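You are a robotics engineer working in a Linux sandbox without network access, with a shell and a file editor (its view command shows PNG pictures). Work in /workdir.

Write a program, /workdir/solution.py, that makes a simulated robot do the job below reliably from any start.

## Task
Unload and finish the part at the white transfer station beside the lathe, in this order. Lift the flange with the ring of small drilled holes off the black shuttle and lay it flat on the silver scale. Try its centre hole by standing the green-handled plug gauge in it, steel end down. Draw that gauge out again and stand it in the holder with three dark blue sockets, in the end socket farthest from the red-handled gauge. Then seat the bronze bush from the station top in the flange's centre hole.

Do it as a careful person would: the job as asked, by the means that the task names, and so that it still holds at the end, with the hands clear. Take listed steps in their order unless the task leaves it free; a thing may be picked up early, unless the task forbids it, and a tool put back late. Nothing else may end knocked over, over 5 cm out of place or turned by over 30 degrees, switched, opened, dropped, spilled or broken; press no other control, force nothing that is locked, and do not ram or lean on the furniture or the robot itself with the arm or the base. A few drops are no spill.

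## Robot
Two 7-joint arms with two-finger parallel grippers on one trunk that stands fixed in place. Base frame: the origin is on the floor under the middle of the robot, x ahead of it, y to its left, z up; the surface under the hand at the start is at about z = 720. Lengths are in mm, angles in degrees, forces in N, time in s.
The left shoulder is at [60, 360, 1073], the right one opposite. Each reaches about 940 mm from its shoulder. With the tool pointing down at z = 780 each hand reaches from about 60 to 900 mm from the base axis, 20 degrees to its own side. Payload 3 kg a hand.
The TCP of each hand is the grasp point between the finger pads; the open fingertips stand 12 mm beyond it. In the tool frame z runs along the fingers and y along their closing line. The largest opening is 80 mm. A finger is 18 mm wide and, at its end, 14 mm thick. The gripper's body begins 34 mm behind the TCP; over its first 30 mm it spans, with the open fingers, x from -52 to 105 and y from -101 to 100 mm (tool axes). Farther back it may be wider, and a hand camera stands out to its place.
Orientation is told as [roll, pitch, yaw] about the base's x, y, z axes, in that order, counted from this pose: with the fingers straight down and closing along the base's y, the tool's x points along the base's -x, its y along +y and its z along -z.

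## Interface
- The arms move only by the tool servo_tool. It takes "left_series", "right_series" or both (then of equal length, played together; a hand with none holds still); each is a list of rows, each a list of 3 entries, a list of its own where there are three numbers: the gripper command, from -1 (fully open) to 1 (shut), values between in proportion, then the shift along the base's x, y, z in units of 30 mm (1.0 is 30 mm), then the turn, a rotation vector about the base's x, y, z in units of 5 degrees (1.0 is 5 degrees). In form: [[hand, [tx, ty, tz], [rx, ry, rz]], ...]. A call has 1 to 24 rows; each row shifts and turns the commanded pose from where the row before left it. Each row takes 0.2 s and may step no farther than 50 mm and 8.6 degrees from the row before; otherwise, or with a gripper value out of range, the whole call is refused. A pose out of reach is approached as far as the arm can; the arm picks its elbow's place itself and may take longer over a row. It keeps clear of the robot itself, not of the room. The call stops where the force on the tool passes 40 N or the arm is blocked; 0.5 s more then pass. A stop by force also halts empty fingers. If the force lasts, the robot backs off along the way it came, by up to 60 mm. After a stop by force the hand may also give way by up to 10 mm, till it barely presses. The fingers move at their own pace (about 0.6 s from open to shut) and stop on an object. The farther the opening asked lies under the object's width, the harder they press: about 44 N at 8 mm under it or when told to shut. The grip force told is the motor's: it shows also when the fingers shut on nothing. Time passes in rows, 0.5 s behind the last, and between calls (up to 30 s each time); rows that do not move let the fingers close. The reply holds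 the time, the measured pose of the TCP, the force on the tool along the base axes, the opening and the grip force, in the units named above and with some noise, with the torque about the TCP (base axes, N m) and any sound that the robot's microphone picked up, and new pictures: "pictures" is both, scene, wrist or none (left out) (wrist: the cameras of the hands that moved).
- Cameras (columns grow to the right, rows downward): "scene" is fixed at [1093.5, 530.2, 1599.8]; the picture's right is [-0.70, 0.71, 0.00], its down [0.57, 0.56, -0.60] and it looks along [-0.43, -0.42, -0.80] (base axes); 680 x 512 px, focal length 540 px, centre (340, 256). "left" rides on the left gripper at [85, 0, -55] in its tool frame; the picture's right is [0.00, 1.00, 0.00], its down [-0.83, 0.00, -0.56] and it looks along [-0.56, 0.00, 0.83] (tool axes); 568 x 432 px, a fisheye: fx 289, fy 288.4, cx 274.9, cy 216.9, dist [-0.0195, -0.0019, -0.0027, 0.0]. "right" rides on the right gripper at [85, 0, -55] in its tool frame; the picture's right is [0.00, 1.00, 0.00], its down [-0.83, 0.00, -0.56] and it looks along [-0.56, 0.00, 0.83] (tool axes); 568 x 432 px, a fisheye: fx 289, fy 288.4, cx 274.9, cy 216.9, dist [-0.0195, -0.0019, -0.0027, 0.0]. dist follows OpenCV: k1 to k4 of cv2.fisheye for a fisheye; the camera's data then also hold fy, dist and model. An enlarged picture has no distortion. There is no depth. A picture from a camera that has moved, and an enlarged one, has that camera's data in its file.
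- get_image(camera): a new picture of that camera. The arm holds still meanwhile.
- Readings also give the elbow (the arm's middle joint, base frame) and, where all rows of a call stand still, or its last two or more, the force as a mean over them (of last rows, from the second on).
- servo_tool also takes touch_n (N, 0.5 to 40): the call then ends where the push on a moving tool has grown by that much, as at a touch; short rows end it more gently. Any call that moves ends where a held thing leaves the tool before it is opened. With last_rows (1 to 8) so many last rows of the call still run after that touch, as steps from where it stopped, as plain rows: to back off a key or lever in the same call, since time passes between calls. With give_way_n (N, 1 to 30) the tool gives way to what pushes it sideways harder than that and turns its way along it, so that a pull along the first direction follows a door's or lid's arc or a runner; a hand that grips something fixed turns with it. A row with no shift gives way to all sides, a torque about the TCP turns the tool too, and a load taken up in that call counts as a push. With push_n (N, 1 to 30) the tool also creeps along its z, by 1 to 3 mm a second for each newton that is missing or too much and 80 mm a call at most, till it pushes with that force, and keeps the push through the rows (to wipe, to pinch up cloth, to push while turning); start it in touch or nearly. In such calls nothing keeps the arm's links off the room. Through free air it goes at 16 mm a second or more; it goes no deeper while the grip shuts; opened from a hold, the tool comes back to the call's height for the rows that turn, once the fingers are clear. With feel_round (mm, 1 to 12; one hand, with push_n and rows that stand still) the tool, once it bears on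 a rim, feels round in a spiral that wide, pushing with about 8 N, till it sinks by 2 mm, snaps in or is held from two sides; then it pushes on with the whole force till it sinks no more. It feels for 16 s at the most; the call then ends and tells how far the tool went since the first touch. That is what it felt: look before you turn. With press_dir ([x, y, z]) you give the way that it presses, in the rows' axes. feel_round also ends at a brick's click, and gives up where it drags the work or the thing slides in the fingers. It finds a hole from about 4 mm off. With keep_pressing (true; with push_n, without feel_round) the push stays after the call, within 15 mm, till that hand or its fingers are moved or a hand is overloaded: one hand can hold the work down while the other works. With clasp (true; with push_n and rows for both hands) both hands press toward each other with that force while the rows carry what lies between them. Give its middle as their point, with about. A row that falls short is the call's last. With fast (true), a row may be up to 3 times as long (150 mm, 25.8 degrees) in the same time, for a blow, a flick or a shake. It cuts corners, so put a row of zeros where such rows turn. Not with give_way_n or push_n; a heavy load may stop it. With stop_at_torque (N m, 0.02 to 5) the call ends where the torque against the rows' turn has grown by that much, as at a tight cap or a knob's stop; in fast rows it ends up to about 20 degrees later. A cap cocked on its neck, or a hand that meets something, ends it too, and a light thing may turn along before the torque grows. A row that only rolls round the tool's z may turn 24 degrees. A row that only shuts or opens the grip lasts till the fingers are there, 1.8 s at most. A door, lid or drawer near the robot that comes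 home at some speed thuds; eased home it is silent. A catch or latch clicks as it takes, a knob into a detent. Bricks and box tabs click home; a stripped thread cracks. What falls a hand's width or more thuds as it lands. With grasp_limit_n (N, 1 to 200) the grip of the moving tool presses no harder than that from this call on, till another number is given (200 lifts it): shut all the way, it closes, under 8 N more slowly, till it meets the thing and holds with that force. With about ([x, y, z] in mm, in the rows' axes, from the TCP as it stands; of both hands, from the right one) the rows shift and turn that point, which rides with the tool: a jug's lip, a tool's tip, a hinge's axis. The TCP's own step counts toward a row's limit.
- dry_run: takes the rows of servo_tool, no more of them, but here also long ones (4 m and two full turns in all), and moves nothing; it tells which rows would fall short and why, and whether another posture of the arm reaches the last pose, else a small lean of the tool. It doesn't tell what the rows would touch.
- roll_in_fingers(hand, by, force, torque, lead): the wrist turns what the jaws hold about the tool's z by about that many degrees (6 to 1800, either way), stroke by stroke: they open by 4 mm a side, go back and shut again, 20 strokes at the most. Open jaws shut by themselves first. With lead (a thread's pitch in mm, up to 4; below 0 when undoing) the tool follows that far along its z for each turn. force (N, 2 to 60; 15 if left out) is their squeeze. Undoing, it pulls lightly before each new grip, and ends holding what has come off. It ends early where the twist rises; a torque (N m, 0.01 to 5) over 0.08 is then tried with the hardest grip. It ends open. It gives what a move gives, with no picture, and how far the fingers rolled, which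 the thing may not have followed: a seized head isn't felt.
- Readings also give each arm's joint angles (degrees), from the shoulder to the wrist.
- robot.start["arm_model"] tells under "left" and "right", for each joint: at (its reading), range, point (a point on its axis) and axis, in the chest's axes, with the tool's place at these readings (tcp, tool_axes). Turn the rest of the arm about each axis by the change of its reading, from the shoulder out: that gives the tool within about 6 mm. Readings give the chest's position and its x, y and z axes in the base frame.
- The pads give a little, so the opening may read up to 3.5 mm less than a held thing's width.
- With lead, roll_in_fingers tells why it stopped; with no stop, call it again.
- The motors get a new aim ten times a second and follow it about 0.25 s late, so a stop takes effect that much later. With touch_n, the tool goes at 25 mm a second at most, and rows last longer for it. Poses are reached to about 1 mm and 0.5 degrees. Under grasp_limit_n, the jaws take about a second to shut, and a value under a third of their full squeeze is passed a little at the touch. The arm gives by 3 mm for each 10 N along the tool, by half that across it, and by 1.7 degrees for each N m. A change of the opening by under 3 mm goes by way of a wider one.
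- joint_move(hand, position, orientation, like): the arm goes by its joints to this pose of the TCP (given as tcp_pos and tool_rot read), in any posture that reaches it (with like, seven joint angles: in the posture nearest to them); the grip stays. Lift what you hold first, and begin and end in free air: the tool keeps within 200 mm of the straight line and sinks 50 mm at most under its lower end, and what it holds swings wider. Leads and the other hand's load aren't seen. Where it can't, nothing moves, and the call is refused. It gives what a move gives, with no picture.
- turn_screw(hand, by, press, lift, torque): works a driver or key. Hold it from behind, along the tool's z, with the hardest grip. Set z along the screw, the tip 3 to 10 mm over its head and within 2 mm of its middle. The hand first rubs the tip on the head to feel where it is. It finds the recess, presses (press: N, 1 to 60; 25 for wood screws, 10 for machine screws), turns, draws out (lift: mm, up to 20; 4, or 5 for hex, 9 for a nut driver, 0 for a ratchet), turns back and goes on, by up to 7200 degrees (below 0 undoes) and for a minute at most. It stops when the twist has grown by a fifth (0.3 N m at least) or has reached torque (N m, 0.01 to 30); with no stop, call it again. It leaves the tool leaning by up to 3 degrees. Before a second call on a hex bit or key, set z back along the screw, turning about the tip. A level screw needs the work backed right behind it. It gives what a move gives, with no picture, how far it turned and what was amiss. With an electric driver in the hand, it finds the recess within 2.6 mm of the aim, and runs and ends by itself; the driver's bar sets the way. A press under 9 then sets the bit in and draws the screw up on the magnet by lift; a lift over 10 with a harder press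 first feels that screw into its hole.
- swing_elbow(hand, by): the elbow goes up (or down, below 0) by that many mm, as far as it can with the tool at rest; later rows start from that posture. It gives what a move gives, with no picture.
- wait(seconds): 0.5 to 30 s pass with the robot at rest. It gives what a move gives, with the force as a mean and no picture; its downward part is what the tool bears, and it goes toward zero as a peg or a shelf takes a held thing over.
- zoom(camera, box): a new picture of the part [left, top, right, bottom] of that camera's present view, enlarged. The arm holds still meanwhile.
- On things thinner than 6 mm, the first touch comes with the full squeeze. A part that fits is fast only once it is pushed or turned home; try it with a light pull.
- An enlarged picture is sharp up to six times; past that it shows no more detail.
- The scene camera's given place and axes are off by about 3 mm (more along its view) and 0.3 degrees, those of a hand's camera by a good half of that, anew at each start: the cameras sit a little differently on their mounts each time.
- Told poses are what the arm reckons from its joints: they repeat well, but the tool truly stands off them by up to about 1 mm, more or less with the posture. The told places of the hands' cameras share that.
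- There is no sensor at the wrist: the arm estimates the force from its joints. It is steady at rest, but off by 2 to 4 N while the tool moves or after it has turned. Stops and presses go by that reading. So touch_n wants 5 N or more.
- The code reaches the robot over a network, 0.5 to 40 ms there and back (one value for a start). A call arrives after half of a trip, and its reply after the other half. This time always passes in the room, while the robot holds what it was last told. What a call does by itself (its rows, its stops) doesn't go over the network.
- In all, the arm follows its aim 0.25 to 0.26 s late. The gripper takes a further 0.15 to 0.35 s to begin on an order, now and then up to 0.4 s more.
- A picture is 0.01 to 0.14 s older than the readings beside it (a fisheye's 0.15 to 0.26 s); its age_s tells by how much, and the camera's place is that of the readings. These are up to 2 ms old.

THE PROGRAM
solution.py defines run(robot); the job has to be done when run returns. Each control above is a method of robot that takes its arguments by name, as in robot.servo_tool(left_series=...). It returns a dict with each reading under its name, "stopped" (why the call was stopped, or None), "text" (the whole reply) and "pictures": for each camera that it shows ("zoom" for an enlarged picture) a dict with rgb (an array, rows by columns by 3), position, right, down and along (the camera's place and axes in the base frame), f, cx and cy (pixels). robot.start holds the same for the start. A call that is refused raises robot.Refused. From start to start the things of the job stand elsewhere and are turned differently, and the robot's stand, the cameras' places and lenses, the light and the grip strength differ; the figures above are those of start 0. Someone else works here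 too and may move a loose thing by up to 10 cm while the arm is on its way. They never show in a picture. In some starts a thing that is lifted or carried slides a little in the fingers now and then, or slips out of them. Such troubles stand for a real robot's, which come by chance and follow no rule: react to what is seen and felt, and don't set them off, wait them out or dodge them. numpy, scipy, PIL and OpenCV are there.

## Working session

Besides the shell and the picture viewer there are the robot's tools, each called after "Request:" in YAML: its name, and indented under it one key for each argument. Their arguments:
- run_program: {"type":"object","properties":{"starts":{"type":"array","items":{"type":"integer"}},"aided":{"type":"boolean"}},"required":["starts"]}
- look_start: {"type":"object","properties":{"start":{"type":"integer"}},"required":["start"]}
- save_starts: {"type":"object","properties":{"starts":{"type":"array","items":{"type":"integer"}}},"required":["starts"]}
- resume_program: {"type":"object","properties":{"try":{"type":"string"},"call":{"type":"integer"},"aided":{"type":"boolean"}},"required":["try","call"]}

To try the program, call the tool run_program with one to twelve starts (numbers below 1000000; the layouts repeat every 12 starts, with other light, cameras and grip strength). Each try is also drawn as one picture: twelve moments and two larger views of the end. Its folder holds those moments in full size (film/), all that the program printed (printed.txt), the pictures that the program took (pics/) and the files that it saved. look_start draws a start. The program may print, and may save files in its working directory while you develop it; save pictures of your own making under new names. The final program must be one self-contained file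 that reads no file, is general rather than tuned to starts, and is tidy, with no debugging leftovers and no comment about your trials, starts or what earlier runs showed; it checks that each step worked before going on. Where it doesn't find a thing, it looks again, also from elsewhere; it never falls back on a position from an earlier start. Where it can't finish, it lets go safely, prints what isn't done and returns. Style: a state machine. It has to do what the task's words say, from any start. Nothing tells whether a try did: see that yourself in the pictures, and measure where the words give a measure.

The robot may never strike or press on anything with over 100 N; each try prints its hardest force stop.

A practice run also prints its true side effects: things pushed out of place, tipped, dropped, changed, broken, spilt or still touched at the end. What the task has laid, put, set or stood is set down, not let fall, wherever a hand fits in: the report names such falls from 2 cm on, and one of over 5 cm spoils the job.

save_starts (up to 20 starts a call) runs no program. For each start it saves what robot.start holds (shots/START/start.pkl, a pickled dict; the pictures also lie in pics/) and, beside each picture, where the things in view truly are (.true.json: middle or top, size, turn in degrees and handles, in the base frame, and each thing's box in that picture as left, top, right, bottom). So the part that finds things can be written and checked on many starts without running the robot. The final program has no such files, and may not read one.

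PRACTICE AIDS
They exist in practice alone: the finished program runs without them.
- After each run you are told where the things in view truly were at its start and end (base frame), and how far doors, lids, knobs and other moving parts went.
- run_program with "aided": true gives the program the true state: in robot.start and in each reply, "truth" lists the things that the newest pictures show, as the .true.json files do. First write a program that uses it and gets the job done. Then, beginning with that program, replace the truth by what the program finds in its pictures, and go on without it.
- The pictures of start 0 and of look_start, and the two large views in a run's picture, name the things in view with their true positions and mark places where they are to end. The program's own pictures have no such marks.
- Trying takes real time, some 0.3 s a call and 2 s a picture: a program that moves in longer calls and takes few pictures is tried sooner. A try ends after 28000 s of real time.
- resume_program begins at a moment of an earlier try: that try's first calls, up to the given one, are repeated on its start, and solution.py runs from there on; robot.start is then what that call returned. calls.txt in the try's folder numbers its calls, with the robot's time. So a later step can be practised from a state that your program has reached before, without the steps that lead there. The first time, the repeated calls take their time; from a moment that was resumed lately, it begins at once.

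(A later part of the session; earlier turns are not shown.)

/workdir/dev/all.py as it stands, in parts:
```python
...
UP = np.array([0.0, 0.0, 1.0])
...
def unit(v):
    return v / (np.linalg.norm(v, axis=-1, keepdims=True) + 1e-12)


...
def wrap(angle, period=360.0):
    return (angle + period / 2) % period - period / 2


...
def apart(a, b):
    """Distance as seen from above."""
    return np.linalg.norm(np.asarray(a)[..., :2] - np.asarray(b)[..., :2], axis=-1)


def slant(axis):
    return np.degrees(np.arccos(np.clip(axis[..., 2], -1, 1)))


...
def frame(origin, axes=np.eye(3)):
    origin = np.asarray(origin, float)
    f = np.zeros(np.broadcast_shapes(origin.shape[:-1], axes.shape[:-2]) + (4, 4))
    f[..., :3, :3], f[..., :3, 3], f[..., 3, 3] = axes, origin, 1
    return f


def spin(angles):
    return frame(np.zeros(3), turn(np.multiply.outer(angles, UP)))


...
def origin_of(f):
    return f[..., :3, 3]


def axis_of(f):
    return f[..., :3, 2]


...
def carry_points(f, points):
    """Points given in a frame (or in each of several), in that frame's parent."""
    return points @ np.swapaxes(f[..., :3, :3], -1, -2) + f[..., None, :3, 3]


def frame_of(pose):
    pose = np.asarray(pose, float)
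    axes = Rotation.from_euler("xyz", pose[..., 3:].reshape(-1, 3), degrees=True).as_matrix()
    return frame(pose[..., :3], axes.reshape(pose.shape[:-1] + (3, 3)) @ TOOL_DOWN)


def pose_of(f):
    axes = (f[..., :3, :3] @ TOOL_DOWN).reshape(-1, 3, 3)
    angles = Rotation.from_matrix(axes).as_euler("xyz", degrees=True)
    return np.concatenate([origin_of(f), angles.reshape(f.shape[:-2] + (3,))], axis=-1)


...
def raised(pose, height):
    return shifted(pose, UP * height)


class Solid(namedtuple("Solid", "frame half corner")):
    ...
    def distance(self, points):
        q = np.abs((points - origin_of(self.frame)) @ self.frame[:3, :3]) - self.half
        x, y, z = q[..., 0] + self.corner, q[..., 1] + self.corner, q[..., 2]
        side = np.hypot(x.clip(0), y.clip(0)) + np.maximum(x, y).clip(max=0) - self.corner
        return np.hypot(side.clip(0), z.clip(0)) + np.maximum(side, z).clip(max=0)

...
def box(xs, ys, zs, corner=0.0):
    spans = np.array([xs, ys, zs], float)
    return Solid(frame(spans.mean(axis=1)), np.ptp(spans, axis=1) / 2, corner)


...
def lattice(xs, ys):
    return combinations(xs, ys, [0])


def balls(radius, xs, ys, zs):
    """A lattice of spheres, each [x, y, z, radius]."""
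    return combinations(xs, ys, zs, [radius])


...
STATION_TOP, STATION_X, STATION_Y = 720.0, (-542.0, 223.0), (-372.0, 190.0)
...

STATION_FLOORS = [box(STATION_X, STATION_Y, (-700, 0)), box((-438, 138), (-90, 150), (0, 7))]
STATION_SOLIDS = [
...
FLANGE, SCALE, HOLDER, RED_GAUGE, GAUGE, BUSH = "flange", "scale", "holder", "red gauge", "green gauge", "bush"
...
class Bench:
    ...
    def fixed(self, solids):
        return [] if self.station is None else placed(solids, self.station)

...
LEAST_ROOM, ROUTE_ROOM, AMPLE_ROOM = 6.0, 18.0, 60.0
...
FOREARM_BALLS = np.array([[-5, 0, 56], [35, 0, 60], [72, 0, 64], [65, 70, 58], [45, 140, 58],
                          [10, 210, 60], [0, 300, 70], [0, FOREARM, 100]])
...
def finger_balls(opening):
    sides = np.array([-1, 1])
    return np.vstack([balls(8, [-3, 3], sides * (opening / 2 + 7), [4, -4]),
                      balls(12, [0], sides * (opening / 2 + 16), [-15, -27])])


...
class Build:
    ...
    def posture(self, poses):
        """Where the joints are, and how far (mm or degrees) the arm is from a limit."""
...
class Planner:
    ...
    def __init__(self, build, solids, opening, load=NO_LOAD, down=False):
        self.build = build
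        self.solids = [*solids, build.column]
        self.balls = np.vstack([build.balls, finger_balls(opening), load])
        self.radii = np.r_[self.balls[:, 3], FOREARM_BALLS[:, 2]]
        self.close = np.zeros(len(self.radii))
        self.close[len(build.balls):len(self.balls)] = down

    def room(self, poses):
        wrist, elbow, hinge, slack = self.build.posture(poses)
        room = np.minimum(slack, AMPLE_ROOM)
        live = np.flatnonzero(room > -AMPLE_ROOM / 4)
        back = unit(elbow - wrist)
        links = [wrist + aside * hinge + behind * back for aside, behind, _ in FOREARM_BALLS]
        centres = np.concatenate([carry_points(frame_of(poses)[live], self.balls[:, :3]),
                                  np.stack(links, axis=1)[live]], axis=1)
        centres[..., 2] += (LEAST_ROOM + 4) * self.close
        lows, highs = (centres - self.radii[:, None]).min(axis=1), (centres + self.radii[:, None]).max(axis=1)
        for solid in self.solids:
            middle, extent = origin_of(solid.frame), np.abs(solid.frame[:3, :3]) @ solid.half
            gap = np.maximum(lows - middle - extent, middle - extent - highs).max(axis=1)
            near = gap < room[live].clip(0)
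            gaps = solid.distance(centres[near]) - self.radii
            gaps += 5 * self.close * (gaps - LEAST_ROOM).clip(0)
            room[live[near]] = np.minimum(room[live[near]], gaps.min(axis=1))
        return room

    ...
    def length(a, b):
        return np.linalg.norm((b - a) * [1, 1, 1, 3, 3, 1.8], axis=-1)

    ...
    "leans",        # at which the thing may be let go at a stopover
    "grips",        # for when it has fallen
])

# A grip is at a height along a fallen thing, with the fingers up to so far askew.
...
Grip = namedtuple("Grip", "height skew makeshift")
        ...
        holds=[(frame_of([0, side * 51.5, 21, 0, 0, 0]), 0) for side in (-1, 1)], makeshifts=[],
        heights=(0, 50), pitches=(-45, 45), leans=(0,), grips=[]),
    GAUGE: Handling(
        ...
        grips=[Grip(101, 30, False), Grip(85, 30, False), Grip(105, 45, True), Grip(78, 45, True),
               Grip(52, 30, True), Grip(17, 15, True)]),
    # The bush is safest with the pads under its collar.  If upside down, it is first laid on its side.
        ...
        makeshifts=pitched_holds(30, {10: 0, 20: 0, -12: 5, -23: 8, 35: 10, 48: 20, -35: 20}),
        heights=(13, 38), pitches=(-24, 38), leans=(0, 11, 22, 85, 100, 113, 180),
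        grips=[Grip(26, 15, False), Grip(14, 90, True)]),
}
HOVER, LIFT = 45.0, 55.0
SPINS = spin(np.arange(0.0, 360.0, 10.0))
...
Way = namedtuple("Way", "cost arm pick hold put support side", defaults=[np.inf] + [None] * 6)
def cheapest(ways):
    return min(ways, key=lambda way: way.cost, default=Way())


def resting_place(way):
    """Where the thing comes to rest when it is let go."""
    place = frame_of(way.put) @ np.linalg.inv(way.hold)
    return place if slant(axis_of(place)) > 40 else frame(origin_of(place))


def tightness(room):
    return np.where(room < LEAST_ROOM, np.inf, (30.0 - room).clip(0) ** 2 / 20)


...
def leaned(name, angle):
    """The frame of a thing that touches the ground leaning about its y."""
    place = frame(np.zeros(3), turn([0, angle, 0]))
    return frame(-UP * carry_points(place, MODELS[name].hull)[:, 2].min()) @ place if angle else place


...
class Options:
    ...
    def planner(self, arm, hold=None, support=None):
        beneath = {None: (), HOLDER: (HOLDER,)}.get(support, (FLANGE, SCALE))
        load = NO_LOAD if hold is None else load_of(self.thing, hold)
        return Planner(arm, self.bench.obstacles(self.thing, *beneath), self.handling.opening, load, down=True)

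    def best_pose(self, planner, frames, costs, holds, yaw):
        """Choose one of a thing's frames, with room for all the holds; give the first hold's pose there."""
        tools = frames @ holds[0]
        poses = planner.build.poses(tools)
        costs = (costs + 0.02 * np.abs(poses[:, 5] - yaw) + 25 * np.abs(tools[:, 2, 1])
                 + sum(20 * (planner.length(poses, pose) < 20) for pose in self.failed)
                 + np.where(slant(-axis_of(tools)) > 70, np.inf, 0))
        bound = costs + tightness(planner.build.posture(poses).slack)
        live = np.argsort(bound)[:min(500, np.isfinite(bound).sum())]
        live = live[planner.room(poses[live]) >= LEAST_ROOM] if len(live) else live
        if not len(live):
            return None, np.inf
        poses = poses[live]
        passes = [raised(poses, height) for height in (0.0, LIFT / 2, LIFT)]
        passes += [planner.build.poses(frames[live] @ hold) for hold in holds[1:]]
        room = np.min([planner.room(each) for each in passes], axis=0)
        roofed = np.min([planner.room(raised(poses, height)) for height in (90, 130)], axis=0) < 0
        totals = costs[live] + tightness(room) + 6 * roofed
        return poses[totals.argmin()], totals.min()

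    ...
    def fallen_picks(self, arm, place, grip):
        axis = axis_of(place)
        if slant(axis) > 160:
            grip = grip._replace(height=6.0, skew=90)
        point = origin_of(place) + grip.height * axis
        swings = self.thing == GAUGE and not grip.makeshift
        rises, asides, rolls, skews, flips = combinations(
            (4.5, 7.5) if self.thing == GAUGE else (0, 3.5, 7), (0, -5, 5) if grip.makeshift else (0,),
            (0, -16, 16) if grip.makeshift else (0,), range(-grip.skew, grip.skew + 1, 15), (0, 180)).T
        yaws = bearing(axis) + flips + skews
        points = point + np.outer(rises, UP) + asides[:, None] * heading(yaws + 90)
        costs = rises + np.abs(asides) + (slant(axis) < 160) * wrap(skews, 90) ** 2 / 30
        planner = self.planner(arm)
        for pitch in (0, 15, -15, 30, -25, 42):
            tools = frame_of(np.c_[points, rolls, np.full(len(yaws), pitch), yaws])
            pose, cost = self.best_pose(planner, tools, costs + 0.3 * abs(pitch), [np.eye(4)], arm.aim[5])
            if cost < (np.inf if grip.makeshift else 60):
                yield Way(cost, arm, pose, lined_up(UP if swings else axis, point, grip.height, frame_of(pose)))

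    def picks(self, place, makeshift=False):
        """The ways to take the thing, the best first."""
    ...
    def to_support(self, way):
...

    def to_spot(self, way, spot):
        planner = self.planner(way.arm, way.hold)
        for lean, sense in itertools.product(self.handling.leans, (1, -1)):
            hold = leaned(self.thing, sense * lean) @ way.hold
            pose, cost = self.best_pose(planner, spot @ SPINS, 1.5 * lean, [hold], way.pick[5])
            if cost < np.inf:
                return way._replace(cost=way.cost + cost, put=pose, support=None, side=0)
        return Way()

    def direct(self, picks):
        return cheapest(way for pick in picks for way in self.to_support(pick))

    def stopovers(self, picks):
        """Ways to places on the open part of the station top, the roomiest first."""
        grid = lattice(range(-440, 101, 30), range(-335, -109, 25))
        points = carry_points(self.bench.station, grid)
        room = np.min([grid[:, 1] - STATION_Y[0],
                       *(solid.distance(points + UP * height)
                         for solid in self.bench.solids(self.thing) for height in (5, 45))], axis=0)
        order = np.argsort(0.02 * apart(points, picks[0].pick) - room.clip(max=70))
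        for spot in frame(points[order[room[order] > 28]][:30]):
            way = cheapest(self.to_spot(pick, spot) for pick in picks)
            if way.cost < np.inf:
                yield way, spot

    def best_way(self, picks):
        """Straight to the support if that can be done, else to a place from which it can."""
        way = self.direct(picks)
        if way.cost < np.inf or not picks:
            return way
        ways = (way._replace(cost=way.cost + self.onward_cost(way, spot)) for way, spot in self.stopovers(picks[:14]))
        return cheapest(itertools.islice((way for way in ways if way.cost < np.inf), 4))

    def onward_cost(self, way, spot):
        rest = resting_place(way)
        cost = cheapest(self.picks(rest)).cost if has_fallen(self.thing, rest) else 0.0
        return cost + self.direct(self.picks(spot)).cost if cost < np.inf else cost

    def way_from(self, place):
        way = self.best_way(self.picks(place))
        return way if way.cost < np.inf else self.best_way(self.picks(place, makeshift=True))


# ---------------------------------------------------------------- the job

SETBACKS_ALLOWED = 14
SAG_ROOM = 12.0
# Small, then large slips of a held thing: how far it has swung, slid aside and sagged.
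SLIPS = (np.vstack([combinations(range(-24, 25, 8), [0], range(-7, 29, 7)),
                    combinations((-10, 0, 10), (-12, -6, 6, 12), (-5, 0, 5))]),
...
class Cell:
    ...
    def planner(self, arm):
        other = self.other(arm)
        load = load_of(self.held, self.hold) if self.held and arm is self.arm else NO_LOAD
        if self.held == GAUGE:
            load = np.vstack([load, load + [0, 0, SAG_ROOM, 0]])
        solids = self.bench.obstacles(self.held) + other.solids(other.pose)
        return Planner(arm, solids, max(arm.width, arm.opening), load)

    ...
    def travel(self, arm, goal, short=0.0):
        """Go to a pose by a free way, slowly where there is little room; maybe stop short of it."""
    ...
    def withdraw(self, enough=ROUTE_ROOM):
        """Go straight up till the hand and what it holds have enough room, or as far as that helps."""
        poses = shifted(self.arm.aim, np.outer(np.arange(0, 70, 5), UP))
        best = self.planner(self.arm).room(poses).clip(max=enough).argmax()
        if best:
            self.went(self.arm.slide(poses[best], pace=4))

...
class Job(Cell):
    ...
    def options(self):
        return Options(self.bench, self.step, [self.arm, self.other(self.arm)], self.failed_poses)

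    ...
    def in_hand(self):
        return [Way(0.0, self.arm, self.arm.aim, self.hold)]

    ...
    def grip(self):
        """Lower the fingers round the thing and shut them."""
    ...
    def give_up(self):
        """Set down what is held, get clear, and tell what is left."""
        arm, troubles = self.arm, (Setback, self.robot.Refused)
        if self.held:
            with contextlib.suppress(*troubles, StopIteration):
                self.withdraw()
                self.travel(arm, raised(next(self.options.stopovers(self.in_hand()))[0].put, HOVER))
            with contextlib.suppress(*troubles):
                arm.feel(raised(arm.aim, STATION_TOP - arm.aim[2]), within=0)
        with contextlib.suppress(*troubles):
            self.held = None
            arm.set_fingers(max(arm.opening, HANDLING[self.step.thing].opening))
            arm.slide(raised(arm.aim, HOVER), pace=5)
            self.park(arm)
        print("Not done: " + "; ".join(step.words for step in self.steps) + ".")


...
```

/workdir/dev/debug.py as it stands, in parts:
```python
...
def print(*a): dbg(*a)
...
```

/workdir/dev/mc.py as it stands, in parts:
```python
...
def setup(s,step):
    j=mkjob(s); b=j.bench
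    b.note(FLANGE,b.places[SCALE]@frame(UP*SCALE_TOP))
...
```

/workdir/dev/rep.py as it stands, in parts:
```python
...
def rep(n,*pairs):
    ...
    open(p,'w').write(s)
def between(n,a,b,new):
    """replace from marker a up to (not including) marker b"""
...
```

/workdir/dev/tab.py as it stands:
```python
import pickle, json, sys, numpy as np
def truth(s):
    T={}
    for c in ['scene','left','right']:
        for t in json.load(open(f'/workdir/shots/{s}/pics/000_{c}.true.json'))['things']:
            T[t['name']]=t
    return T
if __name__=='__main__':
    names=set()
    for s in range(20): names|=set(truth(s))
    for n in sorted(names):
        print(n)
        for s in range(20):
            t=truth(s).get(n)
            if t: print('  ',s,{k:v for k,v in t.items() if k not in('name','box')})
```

```bash
cd /workdir/dev; cat build.sh debug.py drop.py rep.py mc.py mc2.py sim.py brief.sh; ls
```

```text
#!/bin/bash
# build.sh [final]
cd /workdir/dev
if [ "$1" = final ]; then cat src/*.py > ../solution.py; else cat src/*.py debug.py "$@" > ../solution.py; fi
python3 -m py_compile ../solution.py; d=hist/$(date +%d%H%M%S); mkdir -p $d; cp src/*.py debug.py $d; wc -l ../solution.py


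# ================= development wrapper
import pickle, time, functools, traceback, builtins, base64, zlib, re
np.set_printoptions(precision=1,suppress=True,linewidth=200,legacy='1.25')
NAMES={FLANGE:'drilled flange',SCALE:'parts scale',HOLDER:'gauge holder',RED_GAUGE:'red plug gauge',GAUGE:'green plug gauge',BUSH:'bronze bush'}
HALF={FLANGE:16,SCALE:9,HOLDER:16.5,RED_GAUGE:57.5,GAUGE:57.5,BUSH:14}
DBG=[]; RESUME=None; EXPERIMENT=None
def dbg(*a): DBG.append(' '.join(str(x) for x in a))
def print(*a): dbg(*a)
def say(*a): dbg(*a); builtins.print(*a)
class Spy:
    def __init__(s,r,start=None):
        s.r=r; s.start=start or r.start; s.Refused=r.Refused; s.T={}; s.n=0; s.clock=0; s.fresh=set(); s.eat(r.start)
    def eat(s,rep):
        if rep.get('truth'): s.fresh=set()
        for t in rep.get('truth') or []:
            o=s.T.get(t['name']); s.fresh.add(t['name']); t['held']=t['name']==NAMES.get(JOB and JOB.held)
            if o and 'centre' in t and np.abs(np.subtract(t['centre'],o['centre'])).max()>2.5 and not t['held'] and 'tare' not in t['name']:
                dbg('      TRUTH','put' if o.get('held') else 'moved',t['name'],o['centre'],'->',t['centre'],'tilt',t.get('tilt'))
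            s.T[t['name']]=t
    def __getattr__(s,k):
        f=getattr(s.r,k)
        def g(**kw):
            rep=f(**kw); s.n+=1; s.eat(rep); s.clock=rep.get('clock',s.clock); s.last=rep
            LOG.append(('call',s.n,k,kw,{a:b for a,b in rep.items() if a not in('pictures','truth')}))
            for p in (rep.get('pictures') or {}).values(): p['call']=s.n
            if k=='servo_tool':
                h='left' if 'left_series' in kw else 'right'; o=' '.join('%s=%s'%(a,b) for a,b in kw.items() if 'series' not in a and a!='press_dir' and b!=200)
                snd=[l for l in rep['text'].split('\n') if 'sound' in l or 'heard' in l or 'first touch' in l or 'leant' in l]
                if rep['stopped'] or o or snd: dbg('      #%d'%s.n,h,o,np.array(rep[h+'_tcp_pos']+rep[h+'_tool_rot']),'F',np.array(rep[h+'_contact_force']),'w',rep[h+'_width'],(rep['stopped'] or '')[:130],snd or '')
            return rep
        return g
JOB=None; LOG=[]
def versus(name,place):
    t=JOB.robot.T.get(NAMES[name]); c=carry_points(place,UP[None]*HALF[name])[0]
    return '%s %s tilt %.1f'%(name,c,slant(axis_of(place)))+(' err %s true tilt %s%s'%(c-t['centre'],t['tilt'],'' if NAMES[name] in JOB.robot.fresh else ' (old)') if t else '')
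def wrapm(cls,name,after=None,before=None):
    f=getattr(cls,name,None)
    if not f: return
    @functools.wraps(f)
    def g(self,*a,**k):
        b=before(self,*a,**k) if before else None
        t=time.process_time(); r=f(self,*a,**k)
        if after: after(self,r,b,time.process_time()-t,*a,**k)
        return r
    setattr(cls,name,g)
def freeze(x,j):
    if isinstance(x,Arm): return ('@arm',j.arms.index(x))
    if isinstance(x,tuple) and hasattr(x,'_fields'): return ('@nt',type(x).__name__,{k:freeze(v,j) for k,v in x._asdict().items()})
    if isinstance(x,Counter): return ('@counter',[(freeze(k,j),v) for k,v in x.items()])
    if isinstance(x,list): return [freeze(v,j) for v in x]
    if isinstance(x,dict): return {k:freeze(v,j) for k,v in x.items()}
    return None if isinstance(x,View) or callable(x) else copy.deepcopy(x)
def thaw(x,j):
    if isinstance(x,tuple) and x and isinstance(x[0],str):
        if x[0]=='@arm': return j.arms[x[1]]
        if x[0]=='@nt':
            if x[1]=='Step': return next(s for s in STEPS if (s.thing,s.support)==(x[2]['thing'],x[2]['support']))
            c=globals()[x[1]]; return c(*[thaw(x[2].get(k),j) for k in c._fields])
        if x[0]=='@counter': return Counter({thaw(k,j):v for k,v in x[1]})
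    if isinstance(x,list): return [thaw(v,j) for v in x]
    if isinstance(x,dict): return {k:thaw(v,j) for k,v in x.items()}
    return x
def parts(j): return [j,j.bench,*j.arms,j.scene,*j.eyes.values()]
def snapshot(j):
    return [{k:freeze(v,j) for k,v in o.__dict__.items() if k not in('robot','arms','eyes','scene','bench','first','balls','column')} for o in parts(j)]
def restore(robot,snap):
    c=Camera.__init__
    def init(s,robot,name,arm=None): s.robot=robot
    Camera.__init__=init; j=Job(robot); Camera.__init__=c
    for o,d in zip(parts(j),snap): o.__dict__.update({k:thaw(v,j) for k,v in d.items()})
    return j
def state_hook(nm):
    def b(self):
        dbg('== #%d t=%.0f cpu=%.0f %s [%s -> %s] %s at %s'%(self.robot.n,self.robot.clock,time.process_time(),nm,self.step.thing,self.step.support,self.arm.name,self.arm.pose),'w',self.arm.width)
        LOG.append(('state',self.robot.n,nm,snapshot(self),dict(self.robot.T)))
    return b
for nm in 'survey locate approach grip lift carry align lower enter swing_up check_scale release press_home verify recover finish give_up shift_grip'.split(): wrapm(Job,nm,before=state_hook(nm))
def _rev(self,r,b,t,view,names):
    ch=[n for n in self.places if n not in b[0] or self.places[n] is not b[0][n]]
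    for n in ch:
        t_=JOB.robot.T.get(NAMES[n]); e=np.linalg.norm(carry_points(self.places[n],UP[None]*HALF[n])[0]-t_['centre']) if t_ else 0
        if n not in b[0] or n in b[1] or np.linalg.norm(origin_of(self.places[n])-origin_of(b[0][n]))>5 or e>5: dbg('    review #%s: %s g%.1f'%(view.call,versus(n,self.places[n]),self.grains[n]))
    if self.missing-b[1]: dbg('    review #%s: now missing'%view.call,self.missing-b[1])
    if t>6: dbg('    review took %.1f'%t)
wrapm(Bench,'review',_rev,lambda self,*a:(dict(self.places),set(self.missing)))
TR=[]
wrapm(Bench,'track',lambda self,r,b,t,*a,**k:TR.append(round(float(r.score),2)))
wrapm(Job,'check_scale',lambda *a:dbg('    scale ok',TR),lambda *a:TR.clear())
wrapm(Cell,'inspect',lambda self,r,b,t,n,*a:dbg('    inspect #%d'%self.robot.n,versus(n,r),TR[:6]),lambda *a:TR.clear())
wrapm(Cell,'measure_hold',lambda self,r,b,t,*a:dbg('    hold #%d'%self.robot.n,pose_of(self.hold),versus(self.held,self.held_place()),TR[:6]),lambda *a:TR.clear())
wrapm(Options,'best_way',lambda self,r,b,t,p:dbg('    way',*((r.arm.name,'hold',pose_of(r.hold)[[1,2,4]],'pick',np.rint(r.pick).astype(int).tolist(),'put',np.rint(r.put).astype(int).tolist(),r.support,r.side) if r.cost<1e9 else ()),'cost %.0f of %d (%.1fs)'%(r.cost,len(p),t)))
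wrapm(Planner,'route',lambda self,r,b,t,*a:dbg('    route',self.build.name,r and ' '.join(str(np.rint(c).astype(int).tolist()) for c in r[1:]),'room %.0f'%min(self.room(self.line(a,b)).min() for a,b in zip(r,r[1:])) if r else '','(%.1fs)'%t))
def _view(self,r,b,t,picture,blockers=()):
    r.call=picture.get('call',0)
    if JOB: LOG.append(('view',r.call,self.name,{**{k:v for k,v in picture.items() if k!='rgb'},'png':cv2.imencode('.png',picture['rgb'])[1]},snapshot(JOB),{k:JOB.robot.T[k] for k in JOB.robot.fresh}))
wrapm(Camera,'view',_view)
def run(robot):
    global JOB
    try:
        if RESUME:
            st,n,nm,snap,T=pickle.loads(zlib.decompress(base64.b64decode(RESUME)))
            spy=Spy(robot,st); spy.n=n; spy.T=T; JOB=restore(spy,snap); JOB.survey=getattr(JOB,nm)
        else: JOB=Job(Spy(robot))
        if EXPERIMENT: EXPERIMENT(JOB)
        else: JOB.run()
    except Exception: say(traceback.format_exc())
    finally:
        pickle.dump(({k:v for k,v in JOB.robot.start.items() if k!='pictures'},LOG),open('log.pkl','wb'))
        open('dbg.txt','w').write('\n'.join(DBG)+'\n')
        builtins.print('cpu %.0f'%time.process_time(),dict(Counter(re.sub('^[^:]*: ','',l)[:60] for l in DBG if l.startswith('Setback'))),[l[:40] for l in DBG if l.startswith(('Not done','The '))],'LEANT'*any('leant' in l for l in DBG))

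# ---- practice only: let go of things on the way
DROPS={GAUGE:2,BUSH:1}
_travel=Cell.travel; _play=Arm.play; _armed=[False]; _rng=[None]
def travel(self,arm,goal,short=0.0):
    if _rng[0] is None: _rng[0]=np.random.default_rng(int(time.time()))
    _armed[0]=bool(self.held and arm is self.arm and DROPS.get(self.held,0)>0 and not (self.step is TRY_BORE and DROPS[GAUGE]<2))
    try: return _travel(self,arm,goal,short)
    finally: _armed[0]=False
def play(self,poses,**o):
    if _armed[0] and len(poses)>4 and _rng[0].uniform()<0.7:
        _armed[0]=False; DROPS[JOB.held]-=1; k=int(_rng[0].integers(1,len(poses)-2))
        stop=_play(self,poses[:k])
        if stop: return stop
        dbg('      INJECT drop of',JOB.held,'foot at',origin_of(JOB.held_place()))
        self.opening=min(80,self.width+6); _play(self,list(poses[k:k+2])+[poses[k+1]]*3); self.set_fingers(0.0)
        return 'the held thing left the tool'
    return _play(self,poses,**o)
Cell.travel=travel; Arm.play=play
import glob,re
def rep(n,*pairs):
    p=glob.glob(f'/workdir/dev/src/{n}_*.py')[0]; s=open(p).read()
    for a,b in zip(pairs[::2],pairs[1::2]):
        if s.count(a)==1: s=s.replace(a,b); continue
        m=list(re.finditer(' +'.join(map(re.escape,re.split(' +',a))),s))
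        if len(m)==1: s=s[:m[0].start()]+b+s[m[0].end():]
        else: print('MISS',len(m),repr(a[:90]))
    open(p,'w').write(s)
def between(n,a,b,new):
    """replace from marker a up to (not including) marker b"""
    p=glob.glob(f'/workdir/dev/src/{n}_*.py')[0]; s=open(p).read(); i=s.index(a); k=s.index(b,i+1) if b else len(s)
    open(p,'w').write(s[:i]+new+s[k:])
"""Monte Carlo of fallen things: rest poses"""
from sim import *
import sim
sim.VERB=False
def setup(s,step):
    j=mkjob(s); b=j.bench
    b.note(FLANGE,b.places[SCALE]@frame(UP*SCALE_TOP))
    if step is SEAT_BUSH: b.note(GAUGE,seat_of(STOW_GAUGE,b.places))
    j.steps=list(STEPS[STEPS.index(step):]); return j
def fall(j,rng):
    b=j.bench; th=j.step.thing; hull=MODELS[th].hull
    solids=b.fixed(STATION_FLOORS)+b.solids(th)+placed([drum(90,(24,32))],b.places[FLANGE])
    gap=lambda P:np.min([s.distance(carry_points(P,hull)).min(axis=-1) for s in solids],axis=0)
    a=origin_of(b.places[th]) if j.step is not STOW_GAUGE else origin_of(b.places[FLANGE]); c=origin_of(seat_of(j.step,b.places))
    com=30 if th==GAUGE else 15; t0=94 if th==GAUGE else 83
    while 1:
        p=a+rng.uniform()*(c-a)+rng.normal(0,20 if th==GAUGE else 35,3); yaw=rng.uniform(0,360)
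        zs=np.arange(734.,800,1.5); best=None
        for tilt in ([94,88,82,76,70,62,54,100,108] if th==GAUGE else [83]):
            P=frame(np.outer(zs,UP))@tipped(np.r_[p[:2],0],com,yaw,tilt); g=gap(P)>-1.2
            if not g[-1]: continue
            k=len(zs)-np.argmin(g[::-1]) if not g.all() else 0
            if best is None or k<best[0]: best=k,P[k],tilt
        if best is None or best[0]>8: continue
        P=best[1]
        if best[2]==t0:
            d=heading(yaw+rng.choice([-90,90])); 
            for _ in range(int(rng.exponential(15 if th==GAUGE else 40)/2)):
                Q=frame(2*d)@P
                if gap(Q)<-1.3: break
                P=Q
        x,y,_=(carry_points(P,UP[None]*com)[0]-origin_of(b.station))@b.station[:3,:3]
        if STATION_X[0]<x<STATION_X[1] and STATION_Y[0]<y<STATION_Y[1]: return P
if __name__=='__main__':
    rng=np.random.default_rng(0); D=[]
    for s in range(12):
        for k,n in ((1,6),(2,4),(3,8)):
            j=setup(s,STEPS[k])
            D+=[(s,k,fall(j,rng)) for _ in range(n)]
    pickle.dump(D,open('falls.pkl','wb'))
from mc import *
D=pickle.load(open('falls.pkl','rb')); J={}; res=[]; t=time.time()
for s,k,P in D:
    if (s,k) not in J: J={(s,k):setup(s,STEPS[k])}
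    j=J[s,k]; j.bench.note(j.step.thing,P); picks=j.options.picks(P); w=Way(0.0) if picks else Way(); picks=picks or j.options.picks(P,True)
    res.append((s,k,len(picks),w.cost,np.linalg.inv(j.bench.station)@P))
for th,ks in(('gauge',(1,2)),('bush',(3,))):
    r=[x for x in res if x[1] in ks]; print(th,len(r),'pickable',sum(x[2]>0 for x in r),'direct',sum(x[3]<1e9 for x in r))
print((time.time()-t)/len(D))
im=np.full((620,820,3),255,np.uint8); px=lambda p:(int(p[0]+570),int(220-p[1]))
for so in STATION_FLOORS+STATION_SOLIDS:
    o=origin_of(so.frame); cv2.rectangle(im,px(o-so.half),px(o+so.half),(120,120,120),1)
for i,(s,k,n,c,P) in enumerate(res):
    col=(0,160,0) if c<1e9 else (255,120,0) if n else (0,0,255); a,b=carry_points(P,np.array([[0,0,0],[0,0,115 if k<3 else 28.]]))
    cv2.line(im,px(a),px(b),col,1 if k<3 else 3); cv2.circle(im,px(a),4,col,-1)
    if not n: cv2.putText(im,str(i),px(a),0,0.4,(0,0,0))
cv2.imwrite('a.png',im)
"""kinematic rehearsal of the planner on true layouts (no pictures)"""
from lib import *
import lib
np.set_printoptions(precision=0)
class R:
    Refused=KeyError
    def __init__(s,st): s.start=st
def mkjob(s):
    j=Job(R(start(s))); j.bench.station=sframe(s); T=truth2(s)
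    if s==10:
        T['gauge holder']=dict(name='',centre=[328,-8,736.5],yaw=-90,tilt=0,size=[0,0,33]); T['red plug gauge']=dict(name='',centre=[328,-66,785.5],yaw=0,tilt=0,size=[0,0,115])
    for n in MODELS: j.bench.note(n,tframe(T[NAMES[n]]))
    return j
def play(self,poses,**k):
    self.aim=self.pose=poses[-1]; self.tool=frame_of(self.pose); lib.ROWS+=len(poses)
Arm.play=play; Cell.glance=lambda *a:None; Cell.check_grip=lambda s:None; lib.ROWS=0
r0=Planner.route
VERB=True
def route(self,a,b):
    t=time.time(); r=r0(self,a,b)
    if VERB and (not r or time.time()-t>2): print('        route',self.build.name,r and ' '.join(str(np.rint(c).astype(int).tolist()) for c in r),'room %.0f'%min(self.room(self.line(a,b)).min() for a,b in zip(r,r[1:])) if r else '','(%.1fs)'%(time.time()-t))
    return r
Planner.route=route
I=lambda p:np.rint(p).astype(int).tolist()
def rehearse(j):
    middle = carry_points(j.bench.station, np.array([[-260.0, -100.0, 0.0]]))[0]
    j.engage(j.nearer_arm(middle)); j.look_over(middle, bearing(j.bench.station[:3, 0]) - 90 * j.arm.side)
    again=0
    for _ in range(12):
        if not j.steps: return
        th=j.step.thing; t=time.time(); j.choose_way(); p=j.way; t=time.time()-t; a=j.arm
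        rest=frame_of(p.put)@np.linalg.inv(p.hold); off=apart(origin_of(rest),origin_of(j.bench.places[SCALE]))
        if VERB: print('  ',th[:6],a.name,'hold',I(pose_of(p.hold)[[1,4]]),'pick',I(p.pick),'put',I(p.put),p.side,'slack',I(a.posture(np.array([p.pick,p.put])).slack),'cost %.0f'%(p.cost),'SPOT' if p.support is None else '','off %.0f'%off if th==FLANGE else '','%.1fs'%t)
        a.width=a.opening=HANDLING[th].opening
        if apart(a.pose,p.pick)>60: j.look_over(origin_of(j.bench.places[th]),p.pick[5])
        j.travel(a,raised(p.pick,HOVER)); j.held,j.hold=th,p.hold; j.bench.forget(th,p.pick[:3]); a.opening=0; a.width=HANDLING[th].widths[1]-4
        a.play([raised(p.pick,LIFT)]); j.travel(a,raised(p.put,LIFT)); j.held=None; j.bench.note(th,rest if slant(axis_of(rest))>30 else frame(origin_of(rest))); a.width=a.opening=HANDLING[th].opening
        if p.support is None: continue
        if th==FLANGE and not again:
            again=1
            if j.can_centre(): continue
        j.steps.pop(0)
    raise Setback('loop')
if __name__=='__main__':
    for s in map(int,sys.argv[1:]):
        print('layout',s); lib.ROWS=0
        try: rehearse(mkjob(s))
        except Setback as e: print('   SETBACK',e)
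#!/bin/bash
bash show.sh "$@" | grep -v "^ way\|^== .*\(approach\|release\|align\|lower\|recover\|carry\|enter\|verify\|check_scale\)" | sed 's/ \[[01]\.[0-9]*\(, [01]\.[0-9]*\)*, \([01]\.[0-9]*\)\]$/ \2/; s/ cpu=[0-9]*//; s/STOP the held thing left.*one/OUT/; s/touch_n=//' | cut -c1-${W:-140}
a.png
all.py
b.png
base.py
brief.sh
build.sh
bushviews.pkl
calls.py
cmds.py
debug.py
drop.py
e1.py
falls.pkl
flviews.pkl
geo.py
hist
lib.py
m0.png
m1.png
mc.py
mc2.py
mkres.py
mont.py
o1.txt
o2.txt
off.py
p1.py
relerr.py
rep.py
resume.py
show.sh
sim.py
src
st.py
t1.py
t10.py
t11.py
t12.py
t13.py
t14.py
t15.py
t16.py
t17.py
t2.py
t20.py
t21.py
t3.py
t30.py
t31.py
t4.py
t40.py
t41.py
t42.py
t43.py
t44.py
t5.py
t6.py
t7.py
t8.py
t9.py
tab.py
x1.py
x2.py
x3.py
x4.py
x5.py
x6.py
x6show.py
x6show.sh
x7.py
```

```bash
cd /workdir/dev; cat > p1.py <<'EOF'
from rep import *
rep(30,'''STATION_FLOORS = [box(STATION_X, STATION_Y, (-700, 0)), box((-438, 138), (-90, 150), (0, 7))]''',
'''BASE_PLATE = box((-438, 138), (-90, 150), (0, 8.5))
STATION_FLOORS = [box(STATION_X, STATION_Y, (-700, 0)), BASE_PLATE]''')
rep(50,'''    sides = np.array([-1, 1])
    return np.vstack([balls(8, [-3, 3], sides * (opening / 2 + 7), [4, -4]),
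                      balls(12, [0], sides * (opening / 2 + 16), [-15, -27])])''',
'''    """The fingers: the corners of their tips, their pads and their roots."""
    parts = ((3, [-6.5, 6.5], 3, [9.3]), (3, [-6.5, 6.5], 11, [9.3]),
             (8, [-3, 3], 7, [4, -4]), (12, [0], 16, [-15, -27]))
    return np.vstack([balls(radius, xs, [side * (opening / 2 + y)], zs)
                      for radius, xs, y, zs in parts for side in (-1, 1)])''',
'''        self.balls = np.vstack([build.balls, finger_balls(opening), load])
        self.radii = np.r_[self.balls[:, 3], FOREARM_BALLS[:, 2]]
        self.close = np.zeros(len(self.radii))
        self.close[len(build.balls):len(self.balls)] = down
''','''        parts = [build.balls, finger_balls(opening), load, FOREARM_BALLS]
        self.balls = np.vstack(parts[:-1])
        self.radii = np.concatenate([part[:, -1] for part in parts])
        self.leeway = down * np.repeat([0, LEAST_ROOM - 0.5, LEAST_ROOM + 4, 0], [len(part) for part in parts])
''',
'''centres[..., 2] += (LEAST_ROOM + 4) * self.close''','''centres[..., 2] += self.leeway''',
'''gaps += 5 * self.close * (gaps - LEAST_ROOM).clip(0)''','''gaps += 5 * (self.leeway > 0) * (gaps - LEAST_ROOM).clip(0)''')
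rep(70,'''    "grips",        # for when it has fallen
''','''    "grips",        # for when it has fallen
    "regrips",      # tool poses, of which one must be free where it is laid down along x
''',
'''leans=(0,), grips=[]),''','''leans=(0,), grips=[], regrips=[]),''',
'''               Grip(52, 30, True), Grip(17, 15, True)]),''','''               Grip(52, 30, True), Grip(17, 15, True)],
        regrips=[[93, 0, 17, 0, 0, 0], [93, 0, 17, 0, 0, 180]]),''',
'''leans=(0, 11, 22, 85, 100, 113, 180),
        grips=[Grip(26, 15, False), Grip(14, 90, True)]),''','''leans=(0, 11, 22, 31, 85, 100, 113, 180),
        grips=[Grip(26, 15, False), Grip(14, 90, True)],
        regrips=[[26, 0, 23, 0, 36, 0], [26, 0, 23, 0, -25, 180]]),''',
'''def resting_place(way):
    """Where the thing comes to rest when it is let go."""
    place = frame_of(way.put) @ np.linalg.inv(way.hold)
    return place if slant(axis_of(place)) > 40 else frame(origin_of(place))


''','',
'''def tightness(room):''','''def alike(tools, pose):
    """Whether the fingers would stand much as they do in a pose."""
    other = frame_of(pose)
    return ((np.linalg.norm(origin_of(tools) - origin_of(other), axis=-1) < 12)
            & (np.abs(tools[:, :3, 1] @ other[:3, 1]) > 0.9))


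def tightness(room):''',
'''                 + sum(20 * (planner.length(poses, pose) < 20) for pose in self.failed)''',
'''                 + sum(30 * alike(tools, pose) for pose in self.failed)''',
'''        live = np.argsort(bound)[:min(500, np.isfinite(bound).sum())]
        live = live[planner.room(poses[live]) >= LEAST_ROOM] if len(live) else live
        if not len(live):
            return None, np.inf
''','''        order = np.argsort(bound)[:np.isfinite(bound).sum()]
        for first in range(0, len(order), 500):
            batch = order[first:first + 500]
            live = batch[planner.room(poses[batch]) >= LEAST_ROOM]
            if len(live):
                break
        else:
            return None, np.inf
''',
'''            (4.5, 7.5) if self.thing == GAUGE else (0, 3.5, 7), (0, -5, 5) if grip.makeshift else (0,),''',
'''            (4.5, 7.5, 12) if self.thing == GAUGE else (0, 3.5, 7), (0, -5, 5) if grip.makeshift else (0,),''',
'''        costs = rises + np.abs(asides) + (slant(axis) < 160) * wrap(skews, 90) ** 2 / 30
''','''        costs = rises ** 2 / 4 + np.abs(asides) + (slant(axis) < 160) * wrap(skews, 90) ** 2 / 30
        costs[swings & (rises > 10)] = np.inf
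''')
between(70,'    def to_spot(self','    def way_from','''    def direct(self, picks):
        return cheapest(way for pick in picks for way in self.to_support(pick))

    def open_spots(self, near):
        """Places on the open part of the station top, each turned every way, and their costs."""
        grid = lattice(range(-440, 101, 30), range(-335, -109, 25))
        points = carry_points(self.bench.station, grid)
        solids = self.bench.solids(self.thing) + self.bench.fixed([BASE_PLATE])
        room = np.min([grid[:, 1] - STATION_Y[0],
                       *(solid.distance(points + UP * height) for solid in solids for height in (5, 45))], axis=0)
        costs = 0.01 * apart(points, near) + 0.5 * (70 - room).clip(0)
        best = [k for k in np.argsort(costs) if room[k] > 28][:60]
        return frame(points[best])[:, None] @ SPINS, costs[best, None]

    def onward_costs(self, spots, lying):
        """What it would cost to take the thing up again from each spot, and to go on with it."""
        def taking(arm, hold):
            poses = arm.poses(spots @ hold).reshape(-1, 6)
            return tightness(self.planner(arm).room(poses)).reshape(-1, len(SPINS))

        if lying:
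            return np.min([taking(arm, frame_of(pose)) for arm in self.arms for pose in self.handling.regrips], axis=0)
        costs = np.full(spots.shape[:2], np.inf)
        for arm in self.arms:
            ways = (self.direct([Way(cost, arm, arm.aim, hold)]) for hold, cost in self.handling.holds)
            for way in itertools.islice((way for way in ways if way.cost < np.inf), 4):
                costs = np.minimum(costs, way.cost + taking(arm, way.hold).min(axis=1, keepdims=True))
        return costs

    def stopover(self, picks, dead_end=np.inf):
        """The best way to a place on the station top; one from which there is no way on costs that much."""
        spots, spot_costs = self.open_spots(picks[0].pick)
        best, onward = Way(), {}
        for lean, pick, flip in itertools.product(self.handling.leans, picks, (0, 180)):
            lying, least = 45 < lean < 135, pick.cost + 1.5 * lean
            if least >= best.cost or not len(spots):
                continue
            if lying not in onward:
                onward[lying] = (spot_costs + self.onward_costs(spots, lying).clip(max=dead_end)).ravel()
            hold = leaned(self.thing, lean) @ spin(flip) @ pick.hold
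            pose, cost = self.best_pose(self.planner(pick.arm, pick.hold), spots.reshape(-1, 4, 4),
                                        least + onward[lying], [hold], pick.pick[5], best.cost)
            best = cheapest([best, pick._replace(cost=cost, put=pose, support=None, side=0)])
        return best

    def best_way(self, picks):
        """Straight to the support if that can be done, else to a place from which it can."""
        way = self.direct(picks)
        return way if way.cost < np.inf or not picks else self.stopover(picks[:20])

''')
rep(70,'''    def best_pose(self, planner, frames, costs, holds, yaw):''','''    def best_pose(self, planner, frames, costs, holds, yaw, limit=np.inf):''',
'''[:np.isfinite(bound).sum()]''','''[:np.sum(bound < limit)]''')
rep(80,'''            with contextlib.suppress(*troubles, StopIteration):
                self.withdraw()
                self.travel(arm, raised(next(self.options.stopovers(self.in_hand()))[0].put, HOVER))
''','''            with contextlib.suppress(*troubles):
                self.withdraw()
                way = self.options.stopover(self.in_hand(), dead_end=0.0)
                if way.cost < np.inf:
                    self.travel(arm, raised(way.put, HOVER))
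''')
EOF
python3 p1.py; grep -n "resting_place" src/* *.py; bash build.sh; cat lib.py | head -30; (time python3 sim.py 0 1 2 3 4 5 > o1.txt) 2>&1 | grep real & python3 sim.py 6 7 8 9 10 11 > o2.txt; wait; cat o1.txt o2.txt | sed 's/pick.*slack//' | cut -c1-100
```

```text
all.py:1256:def resting_place(way):
all.py:1447:        rest = resting_place(way)
p1.py:35:'''def resting_place(way):
2136 ../solution.py
import glob, pickle, json, sys, time
sys.path.insert(0,'/workdir/dev')
exec(compile(''.join(open(f).read() for f in sorted(glob.glob('/workdir/dev/src/*.py'))),'/workdir/dev/all.py','exec'))
open('/workdir/dev/all.py','w').write(''.join(open(f).read() for f in sorted(glob.glob('/workdir/dev/src/*.py'))))
from tab import truth
from mont import mont
from geo import loadpic
np.set_printoptions(precision=2,suppress=True,linewidth=200)
def start(s): return pickle.load(open(f'/workdir/shots/{s}/start.pkl','rb'))
def draw(view,items,s=2,crop=True,g=0.7):
    im=cv2.resize(view.rgb[:,:,::-1].clip(0,255).astype(np.uint8),None,fx=s,fy=s,interpolation=cv2.INTER_CUBIC); im=(255*(im/255.)**g).astype(np.uint8); allp=[]
    for shape,place in items:
        m=match_edges(view,shape,place,0.8)
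        if m is None: continue
        px=view.pixels(carry_points(place,m.points)); allp.append(px)
        for p,mi,w in zip(px,m.misses,m.weights):
            cv2.circle(im,tuple(int(x) for x in ((p+0.5)*s-0.5)*8),8,(0,255,0) if abs(mi)<max(1.1,shape.slack/view.grain(origin_of(place))) and w>0.3 else (0,0,255),-1,cv2.LINE_AA,3)
    if crop and allp:
        a=np.vstack(allp); lo=np.maximum(a.min(0)-15,0)*s; hi=(a.max(0)+15)*s; im=im[int(lo[1]):int(hi[1]),int(lo[0]):int(hi[0])]
    return np.ascontiguousarray(im)

def calib(c,T):
    v=View(c,c['position'])
    f=max((fit_shape([v],OPEN_FINGERS,T@frame([k*0.83,y,-k*0.56]),[3,3,3,0,0,0],4) for k in(-3,0,3) for y in(-1.5,1.5)),key=lambda f:f.score)
    return (origin_of(T)-origin_of(f.frame))@T[:3,:3],f
def tool(rd,h): return frame_of(list(rd[h+'_tcp_pos'])+list(rd[h+'_tool_rot']))
def tframe(t):
    R=turn(UP*t['yaw'])
    if t['tilt']>10 and 'flange' in t['name']: R=R@turn([0,-15.2,0])
    return frame(t['centre'],R)@frame([0,0,-t['size'][2]/2])
real	0m22.413s
layout 0
   flange left hold [52, 0]  [33, 9] cost 84  off 30 0.8s
   green  left hold [0, 20]  [23, 27] cost 13   0.5s
   green  left hold [0, 20]  [27, 46] cost 3   0.2s
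   bush right hold [0, 20]  [25, 22] cost 45 SPOT  0.7s
   bush left hold [0, 20]  [41, 15] cost 26   0.4s
layout 1
   flange left hold [-52, 0]  [39, 9] cost 87  off 32 0.4s
   flange right hold [-52, 0]  [35, 39] cost 4  off 0 0.8s
   green  right hold [0, 20]  [41, 28] cost 1   0.5s
   green  right hold [0, 20]  [40, 43] cost 2   0.2s
   bush right hold [0, 20]  [36, 31] cost 30   0.2s
layout 2
   flange left hold [-52, 0]  [30, 6] cost 200  off 81 0.2s
   flange right hold [-52, 0]  [32, 40] cost 4  off 0 0.6s
   green  right hold [0, 20]  [39, 37] cost 2   0.4s
   green  right hold [0, 20]  [37, 36] cost 2   0.2s
   bush right hold [0, -20]  [29, 29] cost 41   0.1s
layout 3
   flange left hold [52, 0]  [26, 8] cost 55  off 13 0.4s
   green  left hold [0, 20]  [29, 25] cost 7   0.3s
   green  left hold [0, 20]  [25, 48] cost 3   0.1s
   bush right hold [0, 28]  [14, 21] cost 65 SPOT  0.7s
   bush left hold [0, 20]  [25, 13] cost 29   0.5s
layout 4
   flange right hold [52, 0]  [37, 23] cost 6  off 0 0.4s
   green  right hold [0, 20]  [26, 52] cost 3   0.5s
   green  right hold [0, 20]  [52, 25] cost 3   0.2s
   bush right hold [0, 20]  [12, 30] cost 25   0.1s
layout 5
   flange right hold [52, 0]  [37, 31] cost 0  off 0 0.5s
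   green  right hold [0, 28]  [28, 41] cost 13   0.3s
   green  right hold [0, 20]  [35, 23] cost 5   0.2s
   bush right hold [0, -20]  [19, 20] cost 24   0.2s
layout 6
   flange left hold [52, 0]  [26, 7] cost 31  off 0 0.4s
   green  left hold [0, 20]  [29, 24] cost 8   0.4s
   green  left hold [0, 20]  [24, 40] cost 4   0.2s
   bush left hold [0, -12]  [15, 24] cost 54 SPOT  1.0s
   bush left hold [0, 20]  [25, 12] cost 28   0.4s
layout 7
   flange left hold [52, 0]  [26, 10] cost 127  off 52 0.4s
   green  left hold [0, 20]  [29, 27] cost 6   0.4s
   green  left hold [0, 20]  [27, 41] cost 3   0.2s
   bush left hold [0, 20]  [13, 15] cost 28   0.2s
layout 8
   flange left hold [-52, 0]  [39, 11] cost 19  off 0 0.4s
   green  right hold [0, 20]  [44, 38] cost 5   0.5s
   green  right hold [0, 20]  [38, 44] cost 1   0.3s
   bush right hold [0, 28]  [22, 46] cost 23   0.2s
layout 9
   flange left hold [52, 0]  [26, 35] cost 2  off 0 0.5s
   green  left hold [0, 20]  [29, 21] cost 7   0.4s
   green  left hold [0, 20]  [32, 41] cost 1   0.2s
   bush left hold [0, -12]  [17, 27] cost 30   0.3s
layout 10
   flange left hold [-52, 0]  [39, 34] cost 1  off 0 0.4s
   green  left hold [0, 20]  [27, 30] cost 4   0.6s
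   green  left hold [0, 20]  [30, 29] cost 0   0.4s
   bush right hold [0, 28]  [27, 48] cost 27   0.2s
layout 11
   flange left hold [-52, 0]  [39, 11] cost 96  off 38 0.4s
   flange right hold [-52, 0]  [37, 33] cost 4  off 0 0.8s
   green  right hold [0, 20]  [44, 26] cost 4   0.4s
   green  right hold [0, 20]  [38, 38] cost 0   0.2s
   bush left hold [0, -20]  [11, 51] cost 58 SPOT  0.6s
   bush right hold [0, 10]  [40, 28] cost 10   0.4s
```

```bash
cd /workdir/dev; cat > t50.py <<'EOF'
from mc import *
np.set_printoptions(precision=1)
j=setup(4,STEPS[3]); o=j.options
for p in o.picks(j.bench.places[BUSH]):
    print(p.arm.name,pose_of(p.hold),round(p.cost,1),p.pick,o.planner(p.arm).room(p.pick[None]),[(round(w.cost-p.cost,1),w.side,w.put) for w in o.to_support(p)])
EOF
python3 t50.py
```

```text
right [ 0.  0. 17.  0. 20.  0.] 29.1 [ 444. -407.  737.   -0.   20.   84.] [9.8] [(np.float64(0.5), -1, array([ 628., -551.,  756.,    0.,   20.,   60.])), (np.float64(1.0), 1, array([ 628., -551.,  756.,    0.,   20.,   40.]))]
```

```bash
cd /workdir/dev; cat > t50.py <<'EOF'
from mc import *
import lib
np.set_printoptions(precision=1)
def why(pl,pose):
    wrist, elbow, hinge, slack = pl.build.posture(pose[None])
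    back = unit(elbow - wrist)
    links = [wrist + aside * hinge + behind * back for aside, behind, _ in FOREARM_BALLS]
    c = np.concatenate([carry_points(frame_of(pose[None]), pl.balls[:, :3]), np.stack(links, axis=1)], axis=1)[0]
    c[:,2]+=pl.leeway
    G=np.array([s.distance(c)-pl.radii for s in pl.solids]); G+=5*(pl.leeway>0)*(G-LEAST_ROOM).clip(0)
    i,k=np.unravel_index(G.argmin(),G.shape)
    return 'slack %.0f solid %d ball %s gap %.1f'%(slack[0],i,pl.balls[k] if k<len(pl.balls) else ('fore',k-len(pl.balls)),G.min())
if __name__=='__main__':
  for s in (1,4,8,10):
    j=setup(s,STEPS[3]); o=j.options; print(s)
    for p in o.picks(j.bench.places[BUSH]):
        print(p.arm.name,pose_of(p.hold)[4],round(p.cost,1),p.pick,why(o.planner(p.arm),p.pick))
EOF
python3 t50.py
```

```text
1
left 20.000000000000004 26.6 [437.  -7. 737.  -0.  20.  51.] slack 17 solid 15 ball [ 90.  -4. -59.  24.] gap 8.7
left -12.000000000000004 26.7 [ 437.   -7.  737.    0.  -12. -129.] slack 11 solid 4 ball [ 90.  -4. -59.  24.] gap 11.0
right 20.000000000000004 30.6 [437.  -7. 737.  -0.  20.  51.] slack 36 solid 15 ball [ 90.  -4. -59.  24.] gap 8.7
right -12.000000000000004 32.6 [437.  -7. 737.   0. -12. 221.] slack 24 solid 13 ball [ -9.  93. -42.  10.] gap 11.0
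left -19.99999999999999 35.4 [ 437.   -7.  737.    0.  -20. -149.] slack 24 solid 13 ball [  0.  82. -54.  22.] gap 8.8
right -19.99999999999999 40.6 [437.  -7. 737.   0. -20. 211.] slack 36 solid 13 ball [  0.  82. -54.  22.] gap 8.8
left 28.000000000000014 42.7 [437.  -7. 737.   0.  28.  51.] slack 24 solid 28 ball [ -9.  93. -42.  10.] gap 7.4
right 28.000000000000014 46.7 [437.  -7. 737.   0.  28.  51.] slack 48 solid 28 ball [ -9.  93. -42.  10.] gap 7.4
4
right 20.000000000000004 29.1 [ 444. -407.  737.   -0.   20.   84.] slack 12 solid 4 ball [-36.  -8. -48.  18.] gap 9.8
8
left 20.000000000000004 7.6 [ 390. -195.  737.   -0.   20.  -40.] slack 52 solid 0 ball [ -6.5 -29.    9.3   3. ] gap 21.2
left -19.99999999999999 18.4 [ 390. -195.  737.    0.  -20. -230.] slack 54 solid 0 ball [  6.5 -29.    9.3   3. ] gap 21.2
left 28.000000000000014 22.6 [ 390. -195.  737.    0.   28.  -50.] slack 46 solid 0 ball [ -6.5 -29.    9.3   3. ] gap 19.4
left -12.000000000000004 22.8 [ 390. -195.  737.   -0.  -12. -250.] slack 29 solid 14 ball ('fore', np.int64(0)) gap 14.7
right 28.000000000000014 26.6 [ 390. -195.  737.    0.   28.  -50.] slack 22 solid 0 ball [ -6.5 -29.    9.3   3. ] gap 19.4
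right 20.000000000000004 31.1 [ 390. -195.  737.    0.   20.  -60.] slack 12 solid 14 ball ('fore', np.int64(2)) gap 8.6
right -19.99999999999999 35.0 [ 390. -195.  737.    0.  -20.  110.] slack 11 solid 14 ball ('fore', np.int64(2)) gap 11.1
10
right 28.000000000000014 27.1 [ 599. -205.  737.   -0.   28.  -76.] slack 27 solid 0 ball [ -6.5 -29.    9.3   3. ] gap 19.4
right 20.000000000000004 29.4 [ 599. -205.  737.    0.   20.  -76.] slack 21 solid 13 ball ('fore', np.int64(2)) gap 9.5
right -19.99999999999999 31.2 [ 599. -205.  737.    0.  -20.  124.] slack 28 solid 13 ball ('fore', np.int64(2)) gap 12.8
right 10.000000000000002 32.2 [ 599. -205.  737.    0.   10.  134.] slack 7 solid 30 ball [ -9. -93. -42.  10.] gap 8.2
```

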